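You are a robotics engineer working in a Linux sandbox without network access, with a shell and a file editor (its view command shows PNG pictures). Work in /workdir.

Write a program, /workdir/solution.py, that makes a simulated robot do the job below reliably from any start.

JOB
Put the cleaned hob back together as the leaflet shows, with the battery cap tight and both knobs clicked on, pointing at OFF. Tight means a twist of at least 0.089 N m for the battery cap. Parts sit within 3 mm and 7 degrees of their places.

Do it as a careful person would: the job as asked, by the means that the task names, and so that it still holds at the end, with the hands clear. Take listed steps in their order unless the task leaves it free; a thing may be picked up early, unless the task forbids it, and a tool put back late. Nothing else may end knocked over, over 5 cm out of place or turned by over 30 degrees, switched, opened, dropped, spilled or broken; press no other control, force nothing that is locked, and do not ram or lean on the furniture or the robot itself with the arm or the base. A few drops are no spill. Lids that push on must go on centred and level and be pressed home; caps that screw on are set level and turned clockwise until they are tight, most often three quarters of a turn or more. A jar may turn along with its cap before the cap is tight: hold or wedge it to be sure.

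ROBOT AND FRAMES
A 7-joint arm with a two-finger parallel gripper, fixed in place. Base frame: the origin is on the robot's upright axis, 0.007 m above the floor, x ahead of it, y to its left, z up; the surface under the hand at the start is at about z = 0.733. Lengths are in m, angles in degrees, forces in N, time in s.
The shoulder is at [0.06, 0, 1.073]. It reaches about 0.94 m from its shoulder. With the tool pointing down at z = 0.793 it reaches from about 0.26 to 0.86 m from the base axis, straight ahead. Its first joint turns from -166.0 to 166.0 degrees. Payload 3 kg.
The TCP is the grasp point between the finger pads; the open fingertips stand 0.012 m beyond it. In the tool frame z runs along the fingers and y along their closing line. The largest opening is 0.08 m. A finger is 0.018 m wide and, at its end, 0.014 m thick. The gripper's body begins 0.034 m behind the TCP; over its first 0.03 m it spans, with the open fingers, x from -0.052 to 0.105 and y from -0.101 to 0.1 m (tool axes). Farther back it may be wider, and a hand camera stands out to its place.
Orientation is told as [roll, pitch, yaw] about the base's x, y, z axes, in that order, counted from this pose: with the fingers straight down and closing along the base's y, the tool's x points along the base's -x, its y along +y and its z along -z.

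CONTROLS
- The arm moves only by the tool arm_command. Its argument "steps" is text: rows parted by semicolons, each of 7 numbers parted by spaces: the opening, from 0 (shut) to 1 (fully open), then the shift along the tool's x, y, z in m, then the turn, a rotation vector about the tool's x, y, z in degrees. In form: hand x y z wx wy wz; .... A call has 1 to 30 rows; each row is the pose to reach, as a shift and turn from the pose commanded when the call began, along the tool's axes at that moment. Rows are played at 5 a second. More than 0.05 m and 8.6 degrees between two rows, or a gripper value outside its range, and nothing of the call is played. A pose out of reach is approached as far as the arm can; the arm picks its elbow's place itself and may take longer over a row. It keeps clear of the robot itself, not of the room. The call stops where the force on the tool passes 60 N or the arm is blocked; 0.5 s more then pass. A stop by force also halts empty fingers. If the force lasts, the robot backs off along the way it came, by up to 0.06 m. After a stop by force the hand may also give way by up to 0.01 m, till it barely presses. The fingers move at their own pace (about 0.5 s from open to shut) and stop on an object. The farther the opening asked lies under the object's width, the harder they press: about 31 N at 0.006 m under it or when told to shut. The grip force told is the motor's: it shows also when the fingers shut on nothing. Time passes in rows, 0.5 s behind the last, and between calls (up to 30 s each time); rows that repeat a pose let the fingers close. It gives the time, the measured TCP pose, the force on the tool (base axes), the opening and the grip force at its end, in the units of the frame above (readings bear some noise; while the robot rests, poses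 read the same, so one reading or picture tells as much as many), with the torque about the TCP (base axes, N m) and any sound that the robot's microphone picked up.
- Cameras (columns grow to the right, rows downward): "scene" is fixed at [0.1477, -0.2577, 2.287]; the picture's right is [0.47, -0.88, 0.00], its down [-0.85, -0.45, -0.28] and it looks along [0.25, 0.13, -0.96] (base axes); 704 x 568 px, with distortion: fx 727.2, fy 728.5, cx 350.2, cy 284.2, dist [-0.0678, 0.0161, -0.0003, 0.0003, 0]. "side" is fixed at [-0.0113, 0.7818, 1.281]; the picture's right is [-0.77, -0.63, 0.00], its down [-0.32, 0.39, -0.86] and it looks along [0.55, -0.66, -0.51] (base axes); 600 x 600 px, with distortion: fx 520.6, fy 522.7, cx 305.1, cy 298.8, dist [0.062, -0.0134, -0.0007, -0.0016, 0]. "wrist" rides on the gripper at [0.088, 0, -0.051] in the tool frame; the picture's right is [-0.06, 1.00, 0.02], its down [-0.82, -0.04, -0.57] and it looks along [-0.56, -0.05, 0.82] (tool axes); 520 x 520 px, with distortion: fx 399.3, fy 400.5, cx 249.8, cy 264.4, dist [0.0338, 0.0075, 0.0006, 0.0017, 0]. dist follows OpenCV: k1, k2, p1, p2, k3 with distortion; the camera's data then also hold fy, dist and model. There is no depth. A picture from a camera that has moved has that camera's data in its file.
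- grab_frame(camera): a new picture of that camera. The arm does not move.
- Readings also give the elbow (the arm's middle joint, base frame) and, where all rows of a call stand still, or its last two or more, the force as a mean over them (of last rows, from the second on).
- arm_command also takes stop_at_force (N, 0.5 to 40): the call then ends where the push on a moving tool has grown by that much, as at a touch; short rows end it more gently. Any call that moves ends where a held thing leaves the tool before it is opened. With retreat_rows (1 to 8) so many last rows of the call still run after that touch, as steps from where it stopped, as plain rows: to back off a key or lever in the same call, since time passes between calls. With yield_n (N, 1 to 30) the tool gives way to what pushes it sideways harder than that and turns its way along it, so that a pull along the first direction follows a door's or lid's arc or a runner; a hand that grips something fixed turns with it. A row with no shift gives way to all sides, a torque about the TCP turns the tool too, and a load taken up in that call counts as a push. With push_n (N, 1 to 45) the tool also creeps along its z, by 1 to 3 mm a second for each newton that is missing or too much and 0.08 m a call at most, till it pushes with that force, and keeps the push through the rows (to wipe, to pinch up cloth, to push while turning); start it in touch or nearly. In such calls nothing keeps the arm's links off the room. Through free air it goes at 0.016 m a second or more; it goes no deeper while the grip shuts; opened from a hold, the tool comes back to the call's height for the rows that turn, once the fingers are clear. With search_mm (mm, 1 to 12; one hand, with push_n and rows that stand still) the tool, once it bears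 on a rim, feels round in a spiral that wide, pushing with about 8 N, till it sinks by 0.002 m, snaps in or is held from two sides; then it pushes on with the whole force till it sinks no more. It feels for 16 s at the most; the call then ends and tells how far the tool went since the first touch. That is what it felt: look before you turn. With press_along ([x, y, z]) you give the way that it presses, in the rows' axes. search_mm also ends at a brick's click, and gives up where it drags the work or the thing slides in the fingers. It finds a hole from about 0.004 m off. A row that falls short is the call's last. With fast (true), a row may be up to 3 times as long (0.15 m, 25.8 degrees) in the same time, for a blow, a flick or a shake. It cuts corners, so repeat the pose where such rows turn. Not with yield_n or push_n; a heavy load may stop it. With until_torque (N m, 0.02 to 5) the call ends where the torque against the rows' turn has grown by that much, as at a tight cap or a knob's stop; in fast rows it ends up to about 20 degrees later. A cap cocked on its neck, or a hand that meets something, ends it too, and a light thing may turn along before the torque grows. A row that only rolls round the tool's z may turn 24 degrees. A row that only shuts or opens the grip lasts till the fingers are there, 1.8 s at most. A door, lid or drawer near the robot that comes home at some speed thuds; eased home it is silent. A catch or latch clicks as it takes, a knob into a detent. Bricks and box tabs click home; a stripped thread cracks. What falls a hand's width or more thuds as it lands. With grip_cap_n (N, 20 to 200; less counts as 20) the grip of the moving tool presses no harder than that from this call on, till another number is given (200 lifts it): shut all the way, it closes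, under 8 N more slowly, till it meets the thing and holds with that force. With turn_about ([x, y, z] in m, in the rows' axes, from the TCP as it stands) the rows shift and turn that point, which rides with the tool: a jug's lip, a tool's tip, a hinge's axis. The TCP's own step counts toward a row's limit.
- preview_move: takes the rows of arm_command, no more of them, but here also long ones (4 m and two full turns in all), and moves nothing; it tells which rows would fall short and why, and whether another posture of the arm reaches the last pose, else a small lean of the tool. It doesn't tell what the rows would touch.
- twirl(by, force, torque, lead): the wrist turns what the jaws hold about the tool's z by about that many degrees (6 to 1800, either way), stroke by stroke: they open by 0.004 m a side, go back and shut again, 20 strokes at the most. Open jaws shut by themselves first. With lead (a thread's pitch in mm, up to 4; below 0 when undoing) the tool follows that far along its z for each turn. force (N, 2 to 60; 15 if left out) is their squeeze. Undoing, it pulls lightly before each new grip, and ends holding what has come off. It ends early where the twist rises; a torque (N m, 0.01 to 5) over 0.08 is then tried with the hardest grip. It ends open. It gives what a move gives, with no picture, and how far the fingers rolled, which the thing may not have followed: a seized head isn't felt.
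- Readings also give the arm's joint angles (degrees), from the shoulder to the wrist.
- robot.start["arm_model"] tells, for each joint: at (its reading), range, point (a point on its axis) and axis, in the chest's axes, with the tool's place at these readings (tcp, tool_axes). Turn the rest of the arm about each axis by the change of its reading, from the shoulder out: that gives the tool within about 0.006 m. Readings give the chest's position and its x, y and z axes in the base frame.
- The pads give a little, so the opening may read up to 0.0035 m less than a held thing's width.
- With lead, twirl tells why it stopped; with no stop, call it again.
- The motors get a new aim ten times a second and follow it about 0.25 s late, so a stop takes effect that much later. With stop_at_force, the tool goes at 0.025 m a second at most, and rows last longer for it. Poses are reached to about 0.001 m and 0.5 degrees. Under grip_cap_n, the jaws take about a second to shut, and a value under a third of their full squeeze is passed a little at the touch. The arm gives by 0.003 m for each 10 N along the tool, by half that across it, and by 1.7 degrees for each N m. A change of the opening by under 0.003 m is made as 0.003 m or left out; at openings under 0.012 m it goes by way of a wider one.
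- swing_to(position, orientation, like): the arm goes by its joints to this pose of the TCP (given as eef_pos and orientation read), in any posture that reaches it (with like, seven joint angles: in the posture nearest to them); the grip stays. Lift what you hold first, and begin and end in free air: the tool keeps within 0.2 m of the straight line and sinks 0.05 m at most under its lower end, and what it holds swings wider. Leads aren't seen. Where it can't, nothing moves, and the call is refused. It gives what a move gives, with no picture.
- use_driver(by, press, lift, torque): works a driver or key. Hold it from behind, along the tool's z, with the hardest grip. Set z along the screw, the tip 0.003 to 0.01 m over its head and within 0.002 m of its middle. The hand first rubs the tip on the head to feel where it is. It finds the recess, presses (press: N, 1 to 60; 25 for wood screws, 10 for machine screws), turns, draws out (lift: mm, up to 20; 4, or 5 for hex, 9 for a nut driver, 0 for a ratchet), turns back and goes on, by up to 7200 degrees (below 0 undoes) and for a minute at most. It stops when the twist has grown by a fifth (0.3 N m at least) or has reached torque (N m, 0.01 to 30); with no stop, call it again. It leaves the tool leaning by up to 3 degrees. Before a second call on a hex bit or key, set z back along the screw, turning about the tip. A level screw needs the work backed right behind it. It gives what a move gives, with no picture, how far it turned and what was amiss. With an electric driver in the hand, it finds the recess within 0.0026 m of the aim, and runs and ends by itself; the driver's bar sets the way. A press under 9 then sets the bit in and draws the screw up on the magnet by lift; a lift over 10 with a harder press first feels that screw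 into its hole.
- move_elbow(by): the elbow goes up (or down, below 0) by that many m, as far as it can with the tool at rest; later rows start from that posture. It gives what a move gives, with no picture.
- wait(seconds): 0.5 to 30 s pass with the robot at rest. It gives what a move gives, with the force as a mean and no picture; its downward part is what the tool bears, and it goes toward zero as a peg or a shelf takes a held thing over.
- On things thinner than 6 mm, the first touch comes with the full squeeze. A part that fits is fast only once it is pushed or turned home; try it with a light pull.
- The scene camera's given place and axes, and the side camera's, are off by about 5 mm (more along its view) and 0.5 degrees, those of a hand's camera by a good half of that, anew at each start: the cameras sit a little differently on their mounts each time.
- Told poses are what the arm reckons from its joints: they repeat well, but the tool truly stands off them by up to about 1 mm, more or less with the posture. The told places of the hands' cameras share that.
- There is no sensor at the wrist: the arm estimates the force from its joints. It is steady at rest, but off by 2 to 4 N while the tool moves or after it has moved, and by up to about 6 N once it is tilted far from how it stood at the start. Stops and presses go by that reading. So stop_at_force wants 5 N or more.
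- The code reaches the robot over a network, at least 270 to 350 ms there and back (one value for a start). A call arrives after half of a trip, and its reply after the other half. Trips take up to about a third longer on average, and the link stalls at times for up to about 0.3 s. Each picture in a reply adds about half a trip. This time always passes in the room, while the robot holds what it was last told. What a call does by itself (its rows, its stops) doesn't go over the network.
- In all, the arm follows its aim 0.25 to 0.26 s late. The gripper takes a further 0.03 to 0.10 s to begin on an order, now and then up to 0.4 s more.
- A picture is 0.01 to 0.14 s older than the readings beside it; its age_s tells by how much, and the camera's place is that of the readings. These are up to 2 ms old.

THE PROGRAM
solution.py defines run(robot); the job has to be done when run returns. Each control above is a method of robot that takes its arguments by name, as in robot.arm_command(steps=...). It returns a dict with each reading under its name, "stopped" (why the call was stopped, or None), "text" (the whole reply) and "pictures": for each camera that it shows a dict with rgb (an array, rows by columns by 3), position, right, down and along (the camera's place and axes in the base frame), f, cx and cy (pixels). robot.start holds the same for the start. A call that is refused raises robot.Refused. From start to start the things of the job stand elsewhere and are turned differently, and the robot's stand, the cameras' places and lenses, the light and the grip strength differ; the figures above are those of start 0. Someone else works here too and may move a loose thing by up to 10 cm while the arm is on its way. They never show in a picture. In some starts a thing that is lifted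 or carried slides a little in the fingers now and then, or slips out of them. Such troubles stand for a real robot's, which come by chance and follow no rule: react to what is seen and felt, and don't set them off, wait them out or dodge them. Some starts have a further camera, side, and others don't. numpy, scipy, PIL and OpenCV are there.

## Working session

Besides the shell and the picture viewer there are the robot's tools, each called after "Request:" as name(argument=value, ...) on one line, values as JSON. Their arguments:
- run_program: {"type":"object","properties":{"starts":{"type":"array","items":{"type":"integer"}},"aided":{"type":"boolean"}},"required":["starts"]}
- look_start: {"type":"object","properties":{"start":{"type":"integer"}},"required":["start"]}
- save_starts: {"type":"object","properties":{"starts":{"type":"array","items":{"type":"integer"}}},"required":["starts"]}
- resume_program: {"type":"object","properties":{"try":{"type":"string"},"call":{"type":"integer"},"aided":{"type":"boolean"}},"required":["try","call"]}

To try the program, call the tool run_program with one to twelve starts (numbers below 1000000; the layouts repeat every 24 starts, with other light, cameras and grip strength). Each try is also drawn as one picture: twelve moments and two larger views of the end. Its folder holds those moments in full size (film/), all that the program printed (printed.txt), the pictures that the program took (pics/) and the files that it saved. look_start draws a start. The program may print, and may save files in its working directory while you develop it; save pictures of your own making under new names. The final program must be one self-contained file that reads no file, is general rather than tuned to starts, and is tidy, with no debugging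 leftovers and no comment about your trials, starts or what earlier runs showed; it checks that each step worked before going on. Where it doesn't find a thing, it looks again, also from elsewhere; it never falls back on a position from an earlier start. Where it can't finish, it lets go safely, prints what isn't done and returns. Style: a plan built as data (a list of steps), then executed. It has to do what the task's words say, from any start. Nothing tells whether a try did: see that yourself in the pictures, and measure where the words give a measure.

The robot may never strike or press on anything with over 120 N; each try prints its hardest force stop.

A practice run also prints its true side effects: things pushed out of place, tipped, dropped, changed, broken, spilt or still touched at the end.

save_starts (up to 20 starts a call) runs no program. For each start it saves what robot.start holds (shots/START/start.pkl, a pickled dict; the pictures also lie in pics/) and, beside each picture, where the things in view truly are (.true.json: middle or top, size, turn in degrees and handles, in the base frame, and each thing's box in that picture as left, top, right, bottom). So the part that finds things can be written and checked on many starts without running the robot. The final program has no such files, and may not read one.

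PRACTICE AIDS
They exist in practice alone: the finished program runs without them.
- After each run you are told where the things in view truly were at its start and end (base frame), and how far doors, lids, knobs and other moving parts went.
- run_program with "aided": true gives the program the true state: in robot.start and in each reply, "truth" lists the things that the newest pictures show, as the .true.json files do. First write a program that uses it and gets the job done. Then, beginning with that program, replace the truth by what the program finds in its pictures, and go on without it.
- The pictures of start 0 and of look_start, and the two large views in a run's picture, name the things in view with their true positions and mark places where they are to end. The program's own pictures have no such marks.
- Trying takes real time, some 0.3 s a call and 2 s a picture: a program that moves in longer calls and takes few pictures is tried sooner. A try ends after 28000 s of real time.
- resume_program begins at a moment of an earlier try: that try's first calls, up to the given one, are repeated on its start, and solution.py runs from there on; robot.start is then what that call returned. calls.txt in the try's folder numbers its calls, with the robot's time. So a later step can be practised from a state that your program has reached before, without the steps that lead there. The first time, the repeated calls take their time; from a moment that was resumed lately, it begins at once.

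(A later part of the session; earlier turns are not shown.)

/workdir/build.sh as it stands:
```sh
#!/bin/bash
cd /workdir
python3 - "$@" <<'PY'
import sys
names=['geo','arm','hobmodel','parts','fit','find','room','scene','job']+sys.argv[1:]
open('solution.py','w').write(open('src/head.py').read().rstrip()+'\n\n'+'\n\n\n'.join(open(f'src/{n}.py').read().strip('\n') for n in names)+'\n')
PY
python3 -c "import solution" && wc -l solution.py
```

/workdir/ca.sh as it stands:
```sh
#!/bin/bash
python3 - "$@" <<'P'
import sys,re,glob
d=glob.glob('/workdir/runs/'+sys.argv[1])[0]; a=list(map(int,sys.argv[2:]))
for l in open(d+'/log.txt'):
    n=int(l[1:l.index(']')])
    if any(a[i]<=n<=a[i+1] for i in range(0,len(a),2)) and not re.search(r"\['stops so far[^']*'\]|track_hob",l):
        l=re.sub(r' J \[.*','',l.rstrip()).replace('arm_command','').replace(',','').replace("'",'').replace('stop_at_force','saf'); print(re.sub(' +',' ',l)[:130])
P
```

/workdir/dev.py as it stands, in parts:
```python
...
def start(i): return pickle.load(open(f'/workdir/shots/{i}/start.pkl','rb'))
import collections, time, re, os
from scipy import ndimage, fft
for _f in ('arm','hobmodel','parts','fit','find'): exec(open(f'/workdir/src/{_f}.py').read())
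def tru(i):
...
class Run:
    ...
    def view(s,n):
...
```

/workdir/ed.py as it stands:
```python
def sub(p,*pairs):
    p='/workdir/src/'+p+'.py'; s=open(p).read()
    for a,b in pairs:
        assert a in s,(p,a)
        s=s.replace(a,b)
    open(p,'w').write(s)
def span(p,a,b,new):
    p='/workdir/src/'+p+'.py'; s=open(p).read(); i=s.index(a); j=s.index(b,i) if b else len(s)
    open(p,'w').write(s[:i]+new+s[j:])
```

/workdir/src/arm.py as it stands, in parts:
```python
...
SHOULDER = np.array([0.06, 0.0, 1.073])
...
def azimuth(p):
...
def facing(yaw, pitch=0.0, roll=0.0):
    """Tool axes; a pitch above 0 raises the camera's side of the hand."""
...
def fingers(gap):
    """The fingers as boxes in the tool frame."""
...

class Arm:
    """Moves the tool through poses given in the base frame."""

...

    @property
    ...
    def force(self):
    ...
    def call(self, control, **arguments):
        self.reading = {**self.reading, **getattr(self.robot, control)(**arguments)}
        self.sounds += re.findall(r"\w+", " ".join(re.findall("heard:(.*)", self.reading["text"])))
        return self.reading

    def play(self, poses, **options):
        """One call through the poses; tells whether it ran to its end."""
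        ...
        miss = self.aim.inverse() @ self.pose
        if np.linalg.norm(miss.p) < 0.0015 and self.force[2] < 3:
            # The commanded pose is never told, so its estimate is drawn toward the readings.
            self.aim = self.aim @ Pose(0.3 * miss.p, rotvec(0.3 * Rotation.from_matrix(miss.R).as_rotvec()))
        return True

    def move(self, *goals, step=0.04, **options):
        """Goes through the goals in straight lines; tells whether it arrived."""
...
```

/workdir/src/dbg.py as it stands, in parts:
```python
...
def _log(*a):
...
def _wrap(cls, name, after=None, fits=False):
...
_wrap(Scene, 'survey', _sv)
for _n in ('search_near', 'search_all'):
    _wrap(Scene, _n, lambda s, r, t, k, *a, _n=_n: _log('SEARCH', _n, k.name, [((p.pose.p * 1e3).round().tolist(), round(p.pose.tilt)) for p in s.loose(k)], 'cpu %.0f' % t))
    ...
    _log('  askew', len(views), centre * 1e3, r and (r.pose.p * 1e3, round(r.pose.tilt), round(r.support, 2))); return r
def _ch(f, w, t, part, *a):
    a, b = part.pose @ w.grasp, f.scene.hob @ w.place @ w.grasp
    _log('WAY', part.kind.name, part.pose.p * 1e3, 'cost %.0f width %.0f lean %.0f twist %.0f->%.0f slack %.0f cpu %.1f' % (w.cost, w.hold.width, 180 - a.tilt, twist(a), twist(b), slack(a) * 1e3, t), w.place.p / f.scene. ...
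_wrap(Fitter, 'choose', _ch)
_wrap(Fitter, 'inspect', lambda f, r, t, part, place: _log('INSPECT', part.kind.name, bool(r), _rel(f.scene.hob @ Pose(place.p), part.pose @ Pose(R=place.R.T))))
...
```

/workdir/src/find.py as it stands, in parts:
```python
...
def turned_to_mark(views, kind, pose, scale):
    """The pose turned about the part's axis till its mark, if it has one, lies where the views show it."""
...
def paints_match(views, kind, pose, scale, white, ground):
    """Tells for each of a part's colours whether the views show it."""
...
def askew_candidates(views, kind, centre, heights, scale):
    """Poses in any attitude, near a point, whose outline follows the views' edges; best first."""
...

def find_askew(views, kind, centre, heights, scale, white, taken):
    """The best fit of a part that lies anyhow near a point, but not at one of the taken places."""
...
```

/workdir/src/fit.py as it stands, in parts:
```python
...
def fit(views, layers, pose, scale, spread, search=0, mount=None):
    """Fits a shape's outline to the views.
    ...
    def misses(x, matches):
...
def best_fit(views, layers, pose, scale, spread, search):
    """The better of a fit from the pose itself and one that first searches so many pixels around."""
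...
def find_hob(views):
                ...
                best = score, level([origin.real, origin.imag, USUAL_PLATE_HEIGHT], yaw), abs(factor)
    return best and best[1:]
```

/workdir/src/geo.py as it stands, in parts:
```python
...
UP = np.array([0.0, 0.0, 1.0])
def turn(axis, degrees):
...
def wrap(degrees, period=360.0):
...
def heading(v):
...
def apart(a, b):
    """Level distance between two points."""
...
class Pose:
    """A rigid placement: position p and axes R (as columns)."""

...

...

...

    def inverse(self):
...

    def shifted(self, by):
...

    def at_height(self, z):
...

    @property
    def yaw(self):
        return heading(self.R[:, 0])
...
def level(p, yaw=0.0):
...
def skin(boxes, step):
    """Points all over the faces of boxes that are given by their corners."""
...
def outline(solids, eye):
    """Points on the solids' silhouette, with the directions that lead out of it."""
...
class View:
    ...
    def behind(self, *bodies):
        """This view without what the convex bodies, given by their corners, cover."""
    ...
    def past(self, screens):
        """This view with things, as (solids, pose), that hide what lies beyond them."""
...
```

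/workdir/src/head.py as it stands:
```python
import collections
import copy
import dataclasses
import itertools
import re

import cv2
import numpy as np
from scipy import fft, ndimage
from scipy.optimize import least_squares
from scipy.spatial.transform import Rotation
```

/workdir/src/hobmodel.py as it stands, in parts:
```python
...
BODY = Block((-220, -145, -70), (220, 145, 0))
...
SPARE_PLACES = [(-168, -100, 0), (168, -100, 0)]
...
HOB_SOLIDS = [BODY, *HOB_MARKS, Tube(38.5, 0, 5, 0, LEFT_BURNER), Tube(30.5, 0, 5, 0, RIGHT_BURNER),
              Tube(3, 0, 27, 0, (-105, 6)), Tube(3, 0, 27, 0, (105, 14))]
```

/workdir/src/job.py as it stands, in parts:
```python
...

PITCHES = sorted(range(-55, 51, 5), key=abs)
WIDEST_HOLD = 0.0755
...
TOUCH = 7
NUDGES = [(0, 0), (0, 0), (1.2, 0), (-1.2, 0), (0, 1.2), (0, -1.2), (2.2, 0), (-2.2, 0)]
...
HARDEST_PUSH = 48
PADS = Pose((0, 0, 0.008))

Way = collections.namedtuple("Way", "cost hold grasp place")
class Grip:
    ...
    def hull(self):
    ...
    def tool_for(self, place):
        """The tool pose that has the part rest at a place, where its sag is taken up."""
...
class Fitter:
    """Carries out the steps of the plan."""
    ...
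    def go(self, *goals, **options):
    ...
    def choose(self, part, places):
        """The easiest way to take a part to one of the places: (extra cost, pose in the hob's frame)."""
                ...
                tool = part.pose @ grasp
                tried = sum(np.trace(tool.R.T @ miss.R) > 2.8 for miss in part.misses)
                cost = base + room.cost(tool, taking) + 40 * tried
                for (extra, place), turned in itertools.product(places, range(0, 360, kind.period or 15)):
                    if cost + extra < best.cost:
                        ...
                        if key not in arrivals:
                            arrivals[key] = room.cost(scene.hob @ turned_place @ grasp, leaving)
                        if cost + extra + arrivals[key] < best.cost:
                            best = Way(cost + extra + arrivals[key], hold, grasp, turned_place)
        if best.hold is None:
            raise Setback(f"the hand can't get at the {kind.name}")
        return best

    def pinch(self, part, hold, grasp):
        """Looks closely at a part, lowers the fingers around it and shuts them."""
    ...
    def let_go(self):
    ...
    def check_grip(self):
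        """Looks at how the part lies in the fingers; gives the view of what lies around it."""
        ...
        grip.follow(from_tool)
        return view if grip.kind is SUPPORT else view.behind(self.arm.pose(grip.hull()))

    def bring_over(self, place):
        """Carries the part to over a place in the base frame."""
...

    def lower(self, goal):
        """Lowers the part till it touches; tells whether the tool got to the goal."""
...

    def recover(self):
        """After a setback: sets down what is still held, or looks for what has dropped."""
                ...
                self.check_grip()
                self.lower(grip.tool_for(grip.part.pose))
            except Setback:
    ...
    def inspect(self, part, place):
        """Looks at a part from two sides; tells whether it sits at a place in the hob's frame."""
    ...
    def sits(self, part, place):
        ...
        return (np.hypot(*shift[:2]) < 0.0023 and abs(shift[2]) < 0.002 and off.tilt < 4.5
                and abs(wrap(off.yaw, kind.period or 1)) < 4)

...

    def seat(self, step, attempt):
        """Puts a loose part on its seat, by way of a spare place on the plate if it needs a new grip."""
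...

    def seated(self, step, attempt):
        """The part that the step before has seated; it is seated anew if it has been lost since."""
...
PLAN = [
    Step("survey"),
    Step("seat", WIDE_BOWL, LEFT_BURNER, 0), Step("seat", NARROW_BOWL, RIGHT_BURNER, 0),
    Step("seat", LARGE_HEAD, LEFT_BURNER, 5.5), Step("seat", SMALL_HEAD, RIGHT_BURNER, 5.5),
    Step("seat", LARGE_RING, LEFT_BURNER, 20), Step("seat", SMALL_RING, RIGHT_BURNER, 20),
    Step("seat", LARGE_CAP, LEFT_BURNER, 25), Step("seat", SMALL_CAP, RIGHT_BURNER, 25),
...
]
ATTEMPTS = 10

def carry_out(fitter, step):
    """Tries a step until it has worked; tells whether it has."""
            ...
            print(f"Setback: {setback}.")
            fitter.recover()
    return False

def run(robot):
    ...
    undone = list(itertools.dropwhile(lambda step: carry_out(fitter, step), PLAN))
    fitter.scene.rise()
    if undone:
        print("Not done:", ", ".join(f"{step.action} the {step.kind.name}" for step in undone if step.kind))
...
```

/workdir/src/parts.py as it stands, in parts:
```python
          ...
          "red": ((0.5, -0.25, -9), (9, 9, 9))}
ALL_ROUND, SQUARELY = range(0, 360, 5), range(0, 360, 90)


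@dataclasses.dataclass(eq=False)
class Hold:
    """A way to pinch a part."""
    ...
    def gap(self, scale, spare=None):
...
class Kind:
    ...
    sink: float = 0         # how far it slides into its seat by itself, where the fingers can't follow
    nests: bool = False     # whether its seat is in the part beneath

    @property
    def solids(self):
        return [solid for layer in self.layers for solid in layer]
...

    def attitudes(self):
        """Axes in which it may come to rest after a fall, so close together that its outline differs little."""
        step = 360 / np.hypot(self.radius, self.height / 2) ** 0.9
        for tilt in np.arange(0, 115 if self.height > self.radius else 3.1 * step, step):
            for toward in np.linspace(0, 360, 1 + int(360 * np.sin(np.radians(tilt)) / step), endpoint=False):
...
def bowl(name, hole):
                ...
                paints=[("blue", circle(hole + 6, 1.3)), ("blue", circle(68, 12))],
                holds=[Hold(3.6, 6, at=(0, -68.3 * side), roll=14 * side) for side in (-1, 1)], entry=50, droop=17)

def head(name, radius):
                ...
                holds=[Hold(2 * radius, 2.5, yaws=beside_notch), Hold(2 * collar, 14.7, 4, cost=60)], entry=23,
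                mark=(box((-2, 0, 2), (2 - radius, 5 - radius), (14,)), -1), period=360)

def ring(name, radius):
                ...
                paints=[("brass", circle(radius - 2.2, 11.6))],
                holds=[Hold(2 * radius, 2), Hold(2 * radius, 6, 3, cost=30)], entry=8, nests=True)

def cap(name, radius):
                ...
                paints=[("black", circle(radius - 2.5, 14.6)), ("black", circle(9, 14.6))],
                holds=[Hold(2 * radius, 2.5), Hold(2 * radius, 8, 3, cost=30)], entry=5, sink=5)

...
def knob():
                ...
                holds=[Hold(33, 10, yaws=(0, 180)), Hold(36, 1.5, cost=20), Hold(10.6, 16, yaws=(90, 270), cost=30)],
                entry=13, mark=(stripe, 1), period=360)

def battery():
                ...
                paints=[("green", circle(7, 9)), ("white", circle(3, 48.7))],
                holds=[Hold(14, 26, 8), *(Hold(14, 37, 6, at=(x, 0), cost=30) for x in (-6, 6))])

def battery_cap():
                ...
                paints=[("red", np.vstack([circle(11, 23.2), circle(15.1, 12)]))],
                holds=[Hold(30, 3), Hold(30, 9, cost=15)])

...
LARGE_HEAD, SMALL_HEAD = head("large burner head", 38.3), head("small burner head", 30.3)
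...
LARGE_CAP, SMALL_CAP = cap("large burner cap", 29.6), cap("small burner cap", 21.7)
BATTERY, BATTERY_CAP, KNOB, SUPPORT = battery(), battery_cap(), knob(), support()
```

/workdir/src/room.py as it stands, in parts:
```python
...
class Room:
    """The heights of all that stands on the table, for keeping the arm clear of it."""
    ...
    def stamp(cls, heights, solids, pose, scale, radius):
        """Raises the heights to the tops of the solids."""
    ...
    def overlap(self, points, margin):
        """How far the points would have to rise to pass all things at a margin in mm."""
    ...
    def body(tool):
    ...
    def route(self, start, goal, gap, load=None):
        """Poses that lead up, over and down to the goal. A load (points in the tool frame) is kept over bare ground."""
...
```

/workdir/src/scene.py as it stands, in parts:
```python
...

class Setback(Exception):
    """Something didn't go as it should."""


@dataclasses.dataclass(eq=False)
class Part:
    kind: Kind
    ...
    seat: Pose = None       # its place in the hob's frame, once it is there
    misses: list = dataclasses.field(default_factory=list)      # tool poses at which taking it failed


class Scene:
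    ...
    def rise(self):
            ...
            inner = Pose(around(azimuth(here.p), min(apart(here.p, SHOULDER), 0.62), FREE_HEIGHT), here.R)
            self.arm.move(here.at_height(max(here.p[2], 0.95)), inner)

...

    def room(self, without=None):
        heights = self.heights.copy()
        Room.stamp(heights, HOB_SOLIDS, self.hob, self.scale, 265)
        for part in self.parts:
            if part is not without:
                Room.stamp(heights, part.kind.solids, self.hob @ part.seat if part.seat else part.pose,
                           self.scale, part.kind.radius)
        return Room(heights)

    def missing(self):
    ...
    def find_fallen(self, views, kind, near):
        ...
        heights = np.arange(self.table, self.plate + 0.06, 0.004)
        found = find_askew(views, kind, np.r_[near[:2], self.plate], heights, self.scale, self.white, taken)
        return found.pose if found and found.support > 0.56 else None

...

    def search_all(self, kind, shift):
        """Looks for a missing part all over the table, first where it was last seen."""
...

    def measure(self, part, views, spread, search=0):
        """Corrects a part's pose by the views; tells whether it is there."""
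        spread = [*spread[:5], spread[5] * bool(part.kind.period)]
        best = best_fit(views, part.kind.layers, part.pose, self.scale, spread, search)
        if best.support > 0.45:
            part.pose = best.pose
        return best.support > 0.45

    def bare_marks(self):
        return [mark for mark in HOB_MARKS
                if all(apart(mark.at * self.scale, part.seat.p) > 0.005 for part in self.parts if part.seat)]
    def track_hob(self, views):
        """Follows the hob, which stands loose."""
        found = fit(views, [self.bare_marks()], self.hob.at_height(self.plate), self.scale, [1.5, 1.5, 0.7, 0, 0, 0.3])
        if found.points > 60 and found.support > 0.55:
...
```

```bash
cd /workdir && ./ca.sh 018_start122 298 321 | cut -c1-125; grep -E "^\[(30[0-9]|31[0-9]|32[01])\].*track" runs/018_start122/log.txt
```

```text
[298] fit measure 2 search 0 d [ 0.4 1.9 -0.1] [ 0.8 -0.3 0. ] sup 0.88 n 267
[298] fit measure 2 search 20 d [ 0.4 1.9 -0.1] [ 0.8 -0.3 0. ] sup 0.88 n 267
[298] INSPECT large burner cap True [ 0.2 1.8 -0.1] [ 0.8 -0.3 0. ]
[298] WAY small burner cap [523.4 566.9 740.4] cost 0 width 43 lean 0 twist 44->44 slack 66 cpu 0.3 [105. 40. 30.]
[299] . 656.3 [0.462 0.0362 1.1103] [0.0 0.0 124.4] F [-0.7 0.3 -0.3] M 0.0 o 0.0801
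[300] . swing_to 659.3 [0.4522 0.4803 1.1097] [0.0 0.3 94.9] F [-0.6 -0.2 -0.3] M -0.11 o 0.0801
[301] . 663.0 [0.5229 0.5682 0.8456] [0.0 -0.3 94.9] F [-2.2 -1.2 0.3] M -0.06 o 0.0801
[302] fit measure 1 search 0 d [ 0.4 -0.7 0. ] [0. 0. 0.] sup 1.00 n 101
[302] fit measure 1 search 20 d [ 0.4 -0.7 0. ] [0. 0. 0.] sup 1.00 n 101
[303] . 665.1 [0.5229 0.5681 0.8457] [0.0 -0.3 94.9] F [-2.2 -1.3 0.3] M -0.07 o 0.0519
[304] . {saf: 9} 668.3 [0.5235 0.5679 0.7873] [0.0 -0.3 94.9] F [0.5 1.0 0.4] M 0.14 o 0.0519
[305] fit measure 2 search 0 d [-0. 0.2 -0.5] [0. 0. 0.] sup 1.00 n 201
[306] . 670.5 [0.5236 0.568 0.7745] [0.0 -0.3 94.9] F [-1.6 0.1 2.0] M 0.09 o 0.0519
[307] . {saf: 7} 673.4 [0.5238 0.5681 0.7556] [0.0 -0.3 94.9] F [-0.3 0.0 1.7] M 0.01 o 0.0519
[308] . 674.9 [0.5237 0.5679 0.7554] [0.0 -0.3 94.9] F [-0.2 0.1 1.8] M 0.02 o 0.0407
[309] . 676.4 [0.5239 0.5683 0.775] [0.1 -0.3 94.9] F [-0.7 -0.1 -1.0] M -0.07 o 0.0407
[310] . 682.3 [0.6599 0.1907 0.8678] [0.1 -0.2 61.5] F [-1.3 1.0 -0.8] M -0.08 o 0.0407
[311] . 684.4 [0.6502 0.0589 0.8939] [0.1 -0.3 49.3] F [0.2 1.6 -1.0] M -0.15 o 0.0407
[312] fit follow 1 search 0 d [-0. -0.4 -0.2] [0. 0. 0.] sup 0.79 n 57
[312] fit follow 1 search 0 d [-0. -0.4 -0.2] [0. 0. 0.] sup 0.81 n 57
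[312] fit follow 1 search 45 d [-0. -0.4 -0.2] [0. 0. 0.] sup 0.81 n 57
[312] fit follow 1 search 0 d [-0.7 -0.4 0.2] [-0. -0.7 0. ] sup 0.79 n 58
[312] fit follow 1 search 45 d [-0.7 -0.4 0.2] [ 0. -0.7 0. ] sup 0.79 n 58
[312] HELD small burner cap [-0. -0.4 -0.2] [0. 0. 0.]
[313] . 686.8 [0.65 0.0602 0.8582] [0.1 -0.3 49.4] F [-1.4 -0.2 -1.6] M 0.04 o 0.0407
[314] . {saf: 7} 688.5 [0.6497 0.0598 0.8506] [0.1 -0.3 49.3] F [-2.5 -1.2 1.0] M 0.01 o 0.0407
[315] . 690.0 [0.6497 0.0598 0.8506] [0.1 -0.3 49.4] F [-2.0 -0.8 1.3] M 0.01 o 0.0477
[316] . 691.9 [0.6495 0.0602 0.8756] [0.1 -0.3 49.4] F [-1.3 0.6 -0.7] M -0.06 o 0.0477
[317] . 693.2 [0.6499 0.0597 0.9401] [0.1 -0.6 49.4] F [-1.1 -0.3 -0.7] M -0.07 o 0.0477
[318] . 694.6 [0.65 0.0597 0.9402] [0.1 -0.6 49.4] F [-0.5 0.6 0.0] M -0.06 o 0.0796
[320] . 699.4 [0.6642 0.039 0.9352] [0.0 -0.1 124.3] F [-1.0 0.7 -0.1] M 0.01 o 0.0796
[321] fit measure 2 search 0 d [ 1.1 1.9 -0.6] [ 0.8 -0.3 0. ] sup 0.90 n 200
[321] fit measure 2 search 20 d [ 1.1 1.9 -0.6] [ 0.8 -0.4 -0. ] sup 0.90 n 200
[321] INSPECT small burner cap True [ 1.3 1.8 -0.6] [ 0.9 -0.3 -0. ]
[321] WAY battery [ 410.7 -539.2 740.4] cost 0 width 14 lean 0 twist 47->44 slack 157 cpu 0.3 [ 0. -108. -12.]
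[312]   fit track_hob 1 search 0 d [ 0.1 -0.4  0.2] [0. 0. 0.] sup 0.87 n 46
[321]   fit track_hob 2 search 0 d [-0.3  0.1 -0.1] [0. 0. 0.] sup 0.91 n 518
```

```bash
cd /workdir && ./ca.sh 018_start122 52 112 | grep -E "saf: 7|HELD|WAY|SETB|INSP" | cut -c1-125; ./ca.sh 018_start122 112 207 | grep -E "saf: 7|HELD|WAY|SETB|INSP" | cut -c1-125
```

```text
[52] WAY wide-holed drip bowl [ 599.3 -365. 740.4] cost 0 width 4 lean 14 twist 45->43 slack 223 cpu 0.4 [-105. 40. 0.]
[60] . {saf: 7} 123.1 [0.5822 -0.2988 0.7583] [-13.9 0.0 15.0] F [-1.4 -0.3 1.2] M 0.28 o 0.013
[65] HELD wide-holed drip bowl [ 1.3 0.6 -1.2] [-0.5 0.3 -0. ]
[67] . {saf: 7} 140.2 [0.3889 0.0943 0.8519] [-15.2 0.0 59.8] F [0.4 0.0 4.1] M 0.04 o 0.0031
[69] HELD wide-holed drip bowl [ 0.8 -0.1 -0.7] [-0. -0.1 0. ]
[71] . {saf: 7} 148.7 [0.3885 0.0939 0.8542] [-13.9 -0.2 59.4] F [-0.2 -0.8 4.5] M 0.08 o 0.0031
[73] HELD wide-holed drip bowl [-0. -0. 0.1] [ 0. -0.1 0. ]
[75] . {saf: 7} 156.9 [0.3877 0.0937 0.8544] [-13.8 0.1 59.6] F [-1.1 0.3 4.9] M -0.08 o 0.0031
[77] HELD wide-holed drip bowl [-0.2 -0. 0.1] [-0. -0.3 0. ]
[79] . {saf: 7} 165.1 [0.3888 0.0962 0.8559] [-13.8 -0.1 59.6] F [-1.3 0.6 4.2] M -0.03 o 0.0031
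[81] HELD wide-holed drip bowl [0.5 0.1 0.2] [-0. 0.6 -0. ]
[83] . {saf: 7} 173.0 [0.3894 0.0939 0.8578] [-13.5 0.3 59.7] F [0.0 -0.7 1.6] M 0.09 o 0.0029
[85] HELD wide-holed drip bowl [-0.2 0. 0. ] [-0.1 -0.3 0. ]
[87] . {saf: 7} 181.7 [0.3874 0.0952 0.8527] [-14.4 -0.3 59.5] F [0.6 -0.3 1.8] M 0.13 o 0.0031
[89] HELD wide-holed drip bowl [ 0.2 -0. 0.1] [0.1 0.2 0. ]
[91] . {saf: 7} 190.0 [0.3875 0.0935 0.8545] [-13.9 0.0 59.6] F [-0.8 -1.4 2.6] M -0.02 o 0.0031
[93] HELD wide-holed drip bowl [-0.5 -0. 0.1] [ 0. -0.7 0. ]
[95] . {saf: 7} 199.8 [0.3888 0.0969 0.8338] [-13.5 0.3 59.5] F [-0.7 0.1 5.7] M 0.09 o 0.0033
[96] . {saf: 7} 201.8 [0.3892 0.0974 0.8296] [-14.0 0.2 59.5] F [-1.0 -1.4 4.6] M 0.07 o 0.0037
[97] SETBACK in carry the wide-holed drip bowl doesnt go into its seat
[101] HELD wide-holed drip bowl [ 1. -0. 1.6] [1.4 0.4 0. ]
[103] . {saf: 7} 221.5 [0.582 -0.299 0.7605] [-14.1 0.9 14.9] F [-2.0 0.5 7.3] M 0.21 o 0.0035
[104] . {saf: 7} 223.0 [0.5827 -0.2984 0.7619] [-14.4 1.0 14.7] F [-1.6 0.8 3.5] M 0.04 o 0.0035
[107] WAY wide-holed drip bowl [ 599.8 -365.1 740.5] cost 0 width 4 lean 14 twist 43->48 slack 66 cpu 0.4 [-105. 40. 0.]
[116] . {saf: 7} 247.4 [0.6036 -0.4337 0.7577] [14.1 -0.2 5.1] F [-3.8 0.2 0.6] M -0.18 o 0.0136
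[121] HELD wide-holed drip bowl [ 1.3 -1.4 -0.8] [-0.5 -0.4 -0. ]
[123] . {saf: 7} 266.0 [0.4983 0.018 0.8358] [15.3 -0.3 49.7] F [0.5 0.6 5.8] M -0.08 o 0.0035
[124] . {saf: 7} 267.7 [0.4987 0.0185 0.8282] [15.3 0.0 49.8] F [-1.7 0.6 6.0] M 0.04 o 0.004
[131] INSPECT wide-holed drip bowl True [0.1 0.2 0.1] [ 0. 0.2 -0. ]
[131] WAY narrow-holed drip bowl [576.2 249.5 740.4] cost 1 width 4 lean 14 twist 94->44 slack 106 cpu 0.4 [105. 40. 0.]
[140] . {saf: 7} 301.2 [0.6371 0.2844 0.7585] [14.1 -0.2 119.7] F [-0.5 1.4 1.1] M 0.07 o 0.0139
[145] HELD narrow-holed drip bowl [ 1.2 -2.3 -1.2] [-0.4 0. 0. ]
[147] . {saf: 7} 319.1 [0.6953 0.011 0.8399] [15.2 -0.2 44.3] F [-0.7 1.1 0.1] M -0.12 o 0.0018
[149] HELD narrow-holed drip bowl [ 0.1 -0. 0.2] [-0. 0.1 -0. ]
[151] . {saf: 7} 329.4 [0.6947 0.01 0.8347] [13.9 -0.2 43.7] F [-0.1 -1.8 3.0] M -0.01 o 0.0018
[152] . {saf: 7} 331.1 [0.6945 0.0097 0.8273] [14.0 -0.2 43.6] F [0.0 0.1 4.7] M -0.01 o 0.002
[159] INSPECT narrow-holed drip bowl True [ 0.6 -0.8 0.3] [-0.3 0.1 -0. ]
[159] WAY large burner head [723.1 571.1 740.4] cost 56 width 77 lean 40 twist 168->36 slack 12 cpu 0.5 [ 168. -100. 0.]
[168] . {saf: 7} 365.0 [0.7227 0.5714 0.7564] [0.0 40.1 -151.3] F [-2.9 -0.7 0.0] M -0.11 o 0.0801
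[174] HELD large burner head [ 2.4 -1. -1.4] [0. 0. 0.]
[176] . {saf: 7} 389.6 [0.7082 -0.0772 0.8234] [0.2 40.0 29.6] F [1.6 2.4 -0.9] M 0.16 o 0.0728
[184] INSPECT large burner head True [ 0.3 -0.1 -0.2] [ 0. 0. -0.2]
[184] WAY large burner head [707.5 -78.5 808. ] cost 5 width 77 lean 0 twist -104->61 slack 153 cpu 0.4 [-105. 40. 5.5]
[193] . {saf: 7} 426.7 [0.7074 -0.0779 0.823] [0.0 -0.2 -110.6] F [-0.8 0.3 2.1] M 0.14 o 0.0801
[198] HELD large burner head [0.1 0. 0.2] [0. 0. 0.]
[200] . {saf: 7} 444.8 [0.445 0.0587 0.8289] [0.1 -0.4 69.4] F [-0.4 -0.8 0.6] M 0.04 o 0.0741
[207] INSPECT large burner head True [-0.2 -0.4 0.4] [ 0.1 0.3 -0.1]
[207] WAY small burner head [623.2 448.4 740.4] cost 4 width 61 lean 0 twist -54->49 slack 78 cpu 0.4 [105. 40. 5.5]
```

```bash
cd /workdir && cp -r src src_018 && cat > e.py <<'E'
from ed import *
sub('head',('import collections\n','import collections\nimport contextlib\n'),('import itertools\n','import functools\nimport itertools\n'))
sub('arm',
('''class Arm:
''','''class Setback(Exception):
    """Something didn't go as it should."""


class Arm:
'''),
('''        self.reading = {**self.reading, **getattr(self.robot, control)(**arguments)}
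''','''        try:
            self.reading = {**self.reading, **getattr(self.robot, control)(**arguments)}
        except self.robot.Refused as refusal:
            raise Setback(f"{control} was refused: {refusal}") from refusal
'''),
('''        if np.linalg.norm(miss.p) < 0.0015 and self.force[2] < 3:''','''        if np.linalg.norm(miss.p) < 0.004 and self.force[2] < 3 and np.linalg.norm(self.force) < 7:'''),
('Pose(0.3 * miss.p,','Pose(0.6 * miss.p,'))
sub('parts',
('''    nests: bool = False     # whether its seat is in the part beneath
''','''    nests: bool = False     # whether its seat is in the part beneath
    waist: float = 0        # the height at which it is pinched when it has fallen over
    leans: tuple = ()       # the tilts at which it may be let go to stand it up again, best first
'''),
('''    @property
    def middle(self):''','''    @functools.cached_property
    def edges(self):
        return np.vstack([points for solid in self.layers[0] for points, _ in solid.edges(UP)])

    @property
    def middle(self):'''),
('''    def attitudes(self):''','''    def flipped(self, pose, scale):
        """The pose upside down, with much the same outline."""
        return pose @ Pose(sum(self.solids[0].z) * scale * UP, turn("y", 180))

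    def attitudes(self):'''),
('np.arange(0, 115 if','np.arange(0, 135 if'),
('entry=50, droop=17','entry=65, droop=17'),
('''(14,)), -1), period=360)''','''(14,)), -1), period=360, waist=6.5, leans=TOPPLING)'''),
('entry=8, nests=True)','entry=8, nests=True,\n                waist=6, leans=TOPPLING)'),
('entry=5, sink=5)','entry=5, sink=5,\n                waist=11, leans=TOPPLING)'),
('entry=13, mark=(stripe, 1), period=360)','entry=13, mark=(stripe, 1), period=360, waist=17, leans=(0, 20, 30, 40))'),
('''holds=[Hold(14, 26, 8), *(Hold(14, 37, 6, at=(x, 0), cost=30) for x in (-6, 6))])''','''holds=[Hold(14, 26, 8), Hold(14, 37, 5, cost=30)], waist=33, leans=(0,))'''),
('holds=[Hold(30, 3), Hold(30, 9, cost=15)])','holds=[Hold(30, 3), Hold(30, 9, cost=15)], waist=14, leans=(0, 20, 90))'),
('''ALL_ROUND, SQUARELY = range(0, 360, 5), range(0, 360, 90)
''','''ALL_ROUND, SQUARELY = range(0, 360, 5), range(0, 360, 90)
TOPPLING = (0, 25, 50, 72)
'''))
span('find','def find_askew',None,'''def find_askew(views, kind, centre, heights, scale, white, taken, rests):
    """The best fit of a part that rests anyhow near a point, but not at one of the taken places."""
    likely = (pose for pose in askew_candidates(views, kind, centre, heights, scale)
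              if all(np.linalg.norm(pose.p - place) > 0.02 for place in taken)
              and next(paints_match(views, kind, pose, scale, white, 0.8 * white), True))
    results = []
    for pose in itertools.islice(likely, 12):
        pose = fit(views, kind.layers[:1], pose, scale, [4, 4, 4, 10, 10, 10]).pose
        twins = [fit(views, kind.layers, turned_to_mark(views, kind, twin, scale), scale, [3, 3, 3, 6, 6, 6])
                 for twin in (pose, kind.flipped(pose, scale))
                 if next(paints_match(views, kind, twin, scale, white, 0.8 * white), True)]
        twins = [twin for twin in twins if rests(twin.pose)]
        results += sorted(twins, key=lambda twin: twin.points * (twin.support - 0.5 - twin.pose.tilt / 4000))[-1:]
    return max(results, key=lambda result: result.support, default=None)
''')
sub('scene',
('''class Setback(Exception):
    """Something didn't go as it should."""


''',''),
('max(here.p[2], 0.95)','max(here.p[2], 1.02)'),
('''        found = find_askew(views, kind, np.r_[near[:2], self.plate], heights, self.scale, self.white, taken)
''','''        room = self.room()

        def rests(pose):
            points = pose(kind.edges * self.scale)
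            over_plate = (np.abs(self.hob.inverse()(points)[:, :2]) < BODY.corners[1, :2] * self.scale - 0.004).all()
            floor = self.plate if over_plate else self.table
            return points[:, 2].min() > floor - 0.003 and room.overlap(points, 4) > -0.0035

        found = find_askew(views, kind, np.r_[near[:2], self.plate], heights, self.scale, self.white, taken, rests)
'''),
('''    def search_all(self''','''    def search_seat(self, kind, seat):
        """Looks whether a missing part has dropped into its seat."""
        views = self.screened(self.look_around(seat.p))
        pose = turned_to_mark(views, kind, seat, self.scale)
        found = best_fit(views, kind.layers, pose, self.scale, [2, 2, 2, 3, 3, 3], 6)
        if found.support > 0.65 and found.pose.p[2] > seat.p[2] - 0.0025:
            self.parts.append(Part(kind, found.pose))

    def search_all(self'''),
('''    def room(self, without=None):
        heights = self.heights.copy()
        Room.stamp(heights, HOB_SOLIDS, self.hob, self.scale, 265)
        for part in self.parts:
            if part is not without:
                Room.stamp(heights, part.kind.solids, self.hob @ part.seat if part.seat else part.pose,
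                           self.scale, part.kind.radius)
        return Room(heights)
''','''    def others(self, without=None):
        return [(part.kind, self.hob @ part.seat if part.seat else part.pose)
                for part in self.parts if part is not without]

    def room(self, without=None):
        heights = self.heights.copy()
        Room.stamp(heights, HOB_SOLIDS, self.hob, self.scale, 265)
        for kind, pose in self.others(without):
            Room.stamp(heights, kind.solids, pose, self.scale, kind.radius)
        return Room(heights)

    def screened(self, views, without=None, hob_solids=HOB_SOLIDS):
        """The views, told what stands in them."""
        screens = [(hob_solids, self.hob)] + [(kind.solids, pose) for kind, pose in self.others(without)]
        return [view.past(screens) for view in views]
'''))
span('scene','    def measure(self','    def bare_marks','''    def measure(self, part, views, spread, search=0):
        """Corrects a part's pose by the views; tells whether it is there."""
        spread = [*spread[:5], spread[5] * bool(part.kind.period or part.pose.tilt > 10)]
        best = best_fit(self.screened(views, part), part.kind.layers, part.pose, self.scale, spread, search)
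        there = best.support > 0.45 and best.latest > 0.35
        if there:
            part.pose = best.pose
        return there

''')
sub('scene',('''        found = fit(views, [self.bare_marks()], self.hob.at_height''','''        views = self.screened(views, hob_solids=[])
        found = fit(views, [self.bare_marks()], self.hob.at_height'''))
sub('job',
('PITCHES = sorted(range(-55, 51, 5), key=abs)','PITCHES = sorted(range(-30, 51, 5), key=abs)\nFALLEN = 50'),
('''                tried = sum(np.trace(tool.R.T @ miss.R) > 2.8 for miss in part.misses)
                cost = base + room.cost(tool, taking) + 40 * tried
''','''                cost = base + room.cost(tool, taking) + part.doubt(tool)
'''),
('''                            arrivals[key] = room.cost(scene.hob @ turned_place @ grasp, leaving)
''','''                            arrival = scene.hob @ turned_place @ grasp
                            arrivals[key] = room.cost(arrival, leaving) + part.doubt(arrival)
'''),
('''        if best.hold is None:
            raise Setback(f"the hand can't get at the {kind.name}")
        return best
''','''        return best

    def choose_righting(self, part):
        """The easiest way to stand a fallen part up. It ends at the plate's edge, which the camera can dip past."""
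        scene, kind, room = self.scene, part.kind, self.scene.room(part)
        hold, waist = kind.holds[0], part.pose(kind.waist * scene.scale * UP)
        tips, best = skin(fingers(hold.gap(scene.scale)), 0.003), Way(1000, None, None, None)
        toward_top = heading(part.pose.R[:, 2])
        for pitch, yaw in itertools.product((50, 40, 30), range(0, 360, 20) if part.pose.tilt > 170 else [toward_top]):
            tool = Pose(waist - 0.01 * UP, facing(yaw, pitch)) @ PAD_CORNER.inverse()
            lifted = np.clip(room.overlap(tool(tips), 0) + 0.001, 0, 0.008)
            tool = tool.shifted(lifted * UP)
            cost = room.cost(tool, tips) + part.doubt(tool) + 1000 * (hold.width * scene.scale > WIDEST_HOLD)
            for (rank, lean), spare, turned in itertools.product(enumerate(kind.leans), SPARE_PLACES, range(0, 360, 15)):
                dip = part.pose.tilt - lean - pitch
                if cost + 10 * rank + 0.6 * abs(dip) >= best.cost or dip > 60 or part.pose.tilt - lean < 40:
                    continue
                axes = turn("zyz", [-yaw, lean - part.pose.tilt, turned]) @ part.pose.R
                place = Pose(np.array(spare) * scene.scale, axes) @ Pose(-kind.middle * scene.scale)
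                grasp = part.pose.inverse() @ tool
                lowest = min(place(kind.edges * scene.scale)[:, 2].min(), (place @ grasp)(tips)[:, 2].min() - 0.001)
                place = place.shifted(-lowest * UP)
                arrival = scene.hob @ place @ grasp
                total = cost + 10 * rank + 0.6 * abs(dip) + room.cost(arrival, tips) + part.doubt(arrival)
                best = min(best, Way(total, hold, grasp, place), key=lambda way: way.cost)
        return best
'''),
('PADS = Pose((0, 0, 0.008))','PADS, PAD_CORNER = Pose((0, 0, 0.008)), Pose((-0.009, 0, 0.012))'),
('''        return view if grip.kind is SUPPORT else view.behind(self.arm.pose(grip.hull()))
''','''        return view.past([(grip.kind.solids, self.arm.pose @ grip.held)])
'''),
('''                self.lower(grip.tool_for(grip.part.pose))''','''                self.lower(grip.part.pose)'''),
('abs(wrap(off.yaw, kind.period or 1)) < 4)','abs(wrap(off.yaw, kind.period or 1)) < 5)'),
('''            fitter.recover()
''','''            with contextlib.suppress(Setback):
                fitter.recover()
'''),
('ATTEMPTS = 10','ATTEMPTS = 12'),
('''    fitter.scene.rise()
''','''    with contextlib.suppress(Setback):
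        fitter.scene.rise()
'''))
span('job','    def lower(self','    def recover','''    def lower(self, place):
        """Lowers the part till it touches; tells whether it got to a place in the base frame."""
        arm, grip = self.arm, self.grip
        goal = grip.tool_for(place)
        sag = (goal @ grip.held).p - place.p
        self.go(goal.shifted([-sag[0], -sag[1], grip.entry]), step=0.01)
        arm.move(goal, step=0.002, stop_at_force=TOUCH + 4 * bool(grip.kind.droop))
        return arm.pose.p[2] - goal.p[2] < 0.0028

    def carry(self, part, way):
        """Takes a part to the way's place and feels it into its seat."""
        arm, scene = self.arm, self.scene
        if not way.hold:
            scene.lose(part, part.pose.p)
            raise Setback(f"the hand can't get at the {part.kind.name}")
        part.misses.append(part.pose @ way.grasp)
        self.pinch(part, way.hold, way.grasp)
        part.misses.append(scene.hob @ way.place @ way.grasp)
        arm.sounds.clear()
        self.bring_over(scene.hob @ way.place)
        over = arm.aim
        for nudge in NUDGES:
            scene.track_hob([self.check_grip()])
            if self.lower((scene.hob @ way.place).shifted(turn("z", over.yaw) @ [*nudge, 0] / 1000)):
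                part.misses.clear()
                return self.let_go()
            self.go(arm.aim.at_height(over.p[2]), step=0.01)
        raise Setback(f"the {part.kind.name} doesn't go into its seat")

''')
span('job','    def seat(self','    def seated','''    def nearest(self, kind, seat, attempt):
        """The loose part that is nearest to a seat; it is looked for if none is known."""
        scene = self.scene
        if not scene.loose(kind):
            scene.search_seat(kind, seat)
        if not scene.loose(kind):
            scene.search_all(kind, shift=3 * attempt)
        if not scene.loose(kind):
            raise Setback(f"the {kind.name} is not in sight")
        return min(scene.loose(kind), key=lambda part: apart(part.pose.p, seat.p))

    def seat(self, step, attempt):
        """Puts a loose part on its seat, by way of a spare place on the plate if it needs a new grip."""
        scene, kind = self.scene, step.kind
        seat = Pose(np.array([*step.at, step.height]) * scene.scale)
        part = self.nearest(kind, scene.hob @ seat, attempt)
        if part.pose.tilt > FALLEN:
            way = self.choose_righting(part)
            self.carry(part, way)
            scene.lose(part, (scene.hob @ way.place).p)
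            return False
        if not self.sits(part, seat):
            astray = (self.stacks[step.at][-1].seat.p - seat.p) * [1, 1, 0] if kind.nests else 0
            places = [(0, seat.shifted(0.7 * astray + kind.sink * scene.scale * UP))]
            if kind.radius < 40 and (part.pose.p[2] < scene.plate - 0.02 or part.pose.tilt > 10):
                places += [(25, level(np.array(place) * scene.scale, yaw)) for place in SPARE_PLACES
                           for yaw in range(0, kind.period or 1, 45)]
            way = self.choose(part, places)
            self.carry(part, way)
            if apart(way.place.p, seat.p) > 0.01:
                self.inspect(part, way.place)
                return False
            if not self.inspect(part, Pose(seat.p, way.place.R)):
                raise Setback(f"the {kind.name} doesn't sit right")
        found = scene.hob.inverse() @ part.pose
        part.seat = level(found.p, found.yaw).at_height(seat.p[2])
        self.stacks[step.at].append(part)
        return True

''')
sub('scene',('''      # tool poses at which taking it failed
''','''      # tool poses of failed attempts to move it

    def doubt(self, tool):
        """A cost for trying again what has failed."""
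        return 30 * sum(np.trace(tool.R.T @ miss.R) > 2.8 and apart(tool.p, miss.p) < 0.03 for miss in self.misses)
'''))
sub('dbg',("def _ch(f, w, t, part, *a):\n","def _ch(f, w, t, part, *a):\n    if not w.hold: return _log('WAY none', part.kind.name, part.pose.p * 1e3, round(part.pose.tilt))\n"),
("_wrap(Fitter, 'choose', _ch)","_wrap(Fitter, 'choose', _ch); _wrap(Fitter, 'choose_righting', _ch)"),
("('search_near', 'search_all')","('search_near', 'search_all', 'search_seat')"),
("lean %.0f twist","lean %.0f>%.0f twist"),("180 - a.tilt,","180 - a.tilt, 180 - b.tilt,"))
E
python3 e.py && ./build.sh dbg
```

```text
1680 solution.py
```

```bash
cd /workdir && cat > src/x2.py <<'E'
def topple(f, kind, angle, h):
    s, arm = f.scene, f.arm
    part = s.loose(kind)[0]
    way = f.choose(part, [(0, Pose(np.array(p) * s.scale)) for p in SPARE_PLACES])
    f.pinch(part, way.hold, way.grasp)
    room = s.room(part)
    d = ndimage.distance_transform_edt(room.widened[0] < s.table + 0.003)
    r = np.hypot(*(Room.grid.xy - SHOULDER[:2]).transpose(2, 0, 1))
    az = np.degrees(np.arctan2(Room.grid.xy[..., 1], Room.grid.xy[..., 0] - 0.06))
    known = [azimuth(p.pose.p) for p in s.parts]
    d = d * (r > 0.55) * (r < 0.68) * (az > min(known) + 6) * (az < max(known) - 6)
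    spot = np.r_[Room.grid.xy[np.unravel_index(d.argmax(), d.shape)], s.table + h]
    pitch = 180 - way.grasp.tilt
    goal = min((Pose(spot, facing(azimuth(spot) + t, pitch + angle)) for t in (90, 120, 150, 180, -90)), key=lambda t: room.overlap(room.body(t), 8))
    goal = goal.shifted(max(0, room.overlap(room.body(goal), 8) + 0.008) * UP)
    f.go(arm.aim.shifted(0.02 * UP), step=0.007)
    f.go(*room.route(arm.aim, goal, arm.opening, f.grip.hull()), step=0.03)
    _log('TOPPLE', kind.name, goal.p * 1e3, pitch + angle, d.max() * 2)
    f.let_go()
    s.lose(part, spot)


def run(robot):
    f = Fitter(robot, [step.kind for step in PLAN if step.action == "seat"])
    carry_out(f, PLAN[0])
    k = int(f.scene.hob.p[0] * 1e4) % 2
    for kind, angle, h, step in ((BATTERY, 45, 0.035, 9), (BATTERY_CAP, 68, 0.04, 10), (KNOB, 95, 0.05, 12), ((SMALL_CAP, SMALL_HEAD)[k], 112, 0.05, 0)):
        try:
            topple(f, kind, angle, h)
        except Setback as e:
            print('topple', e); f.recover()
        if step:
            print(kind.name, carry_out(f, PLAN[step]))
        else:
            part = f.scene.loose(kind)[0]
            if part.pose.tilt > FALLEN:
                way = f.choose_righting(part); f.carry(part, way); f.scene.lose(part, (f.scene.hob @ way.place).p)
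    f.scene.rise()
ATTEMPTS = 4
E
./build.sh dbg x2
```

```text
1721 solution.py
```

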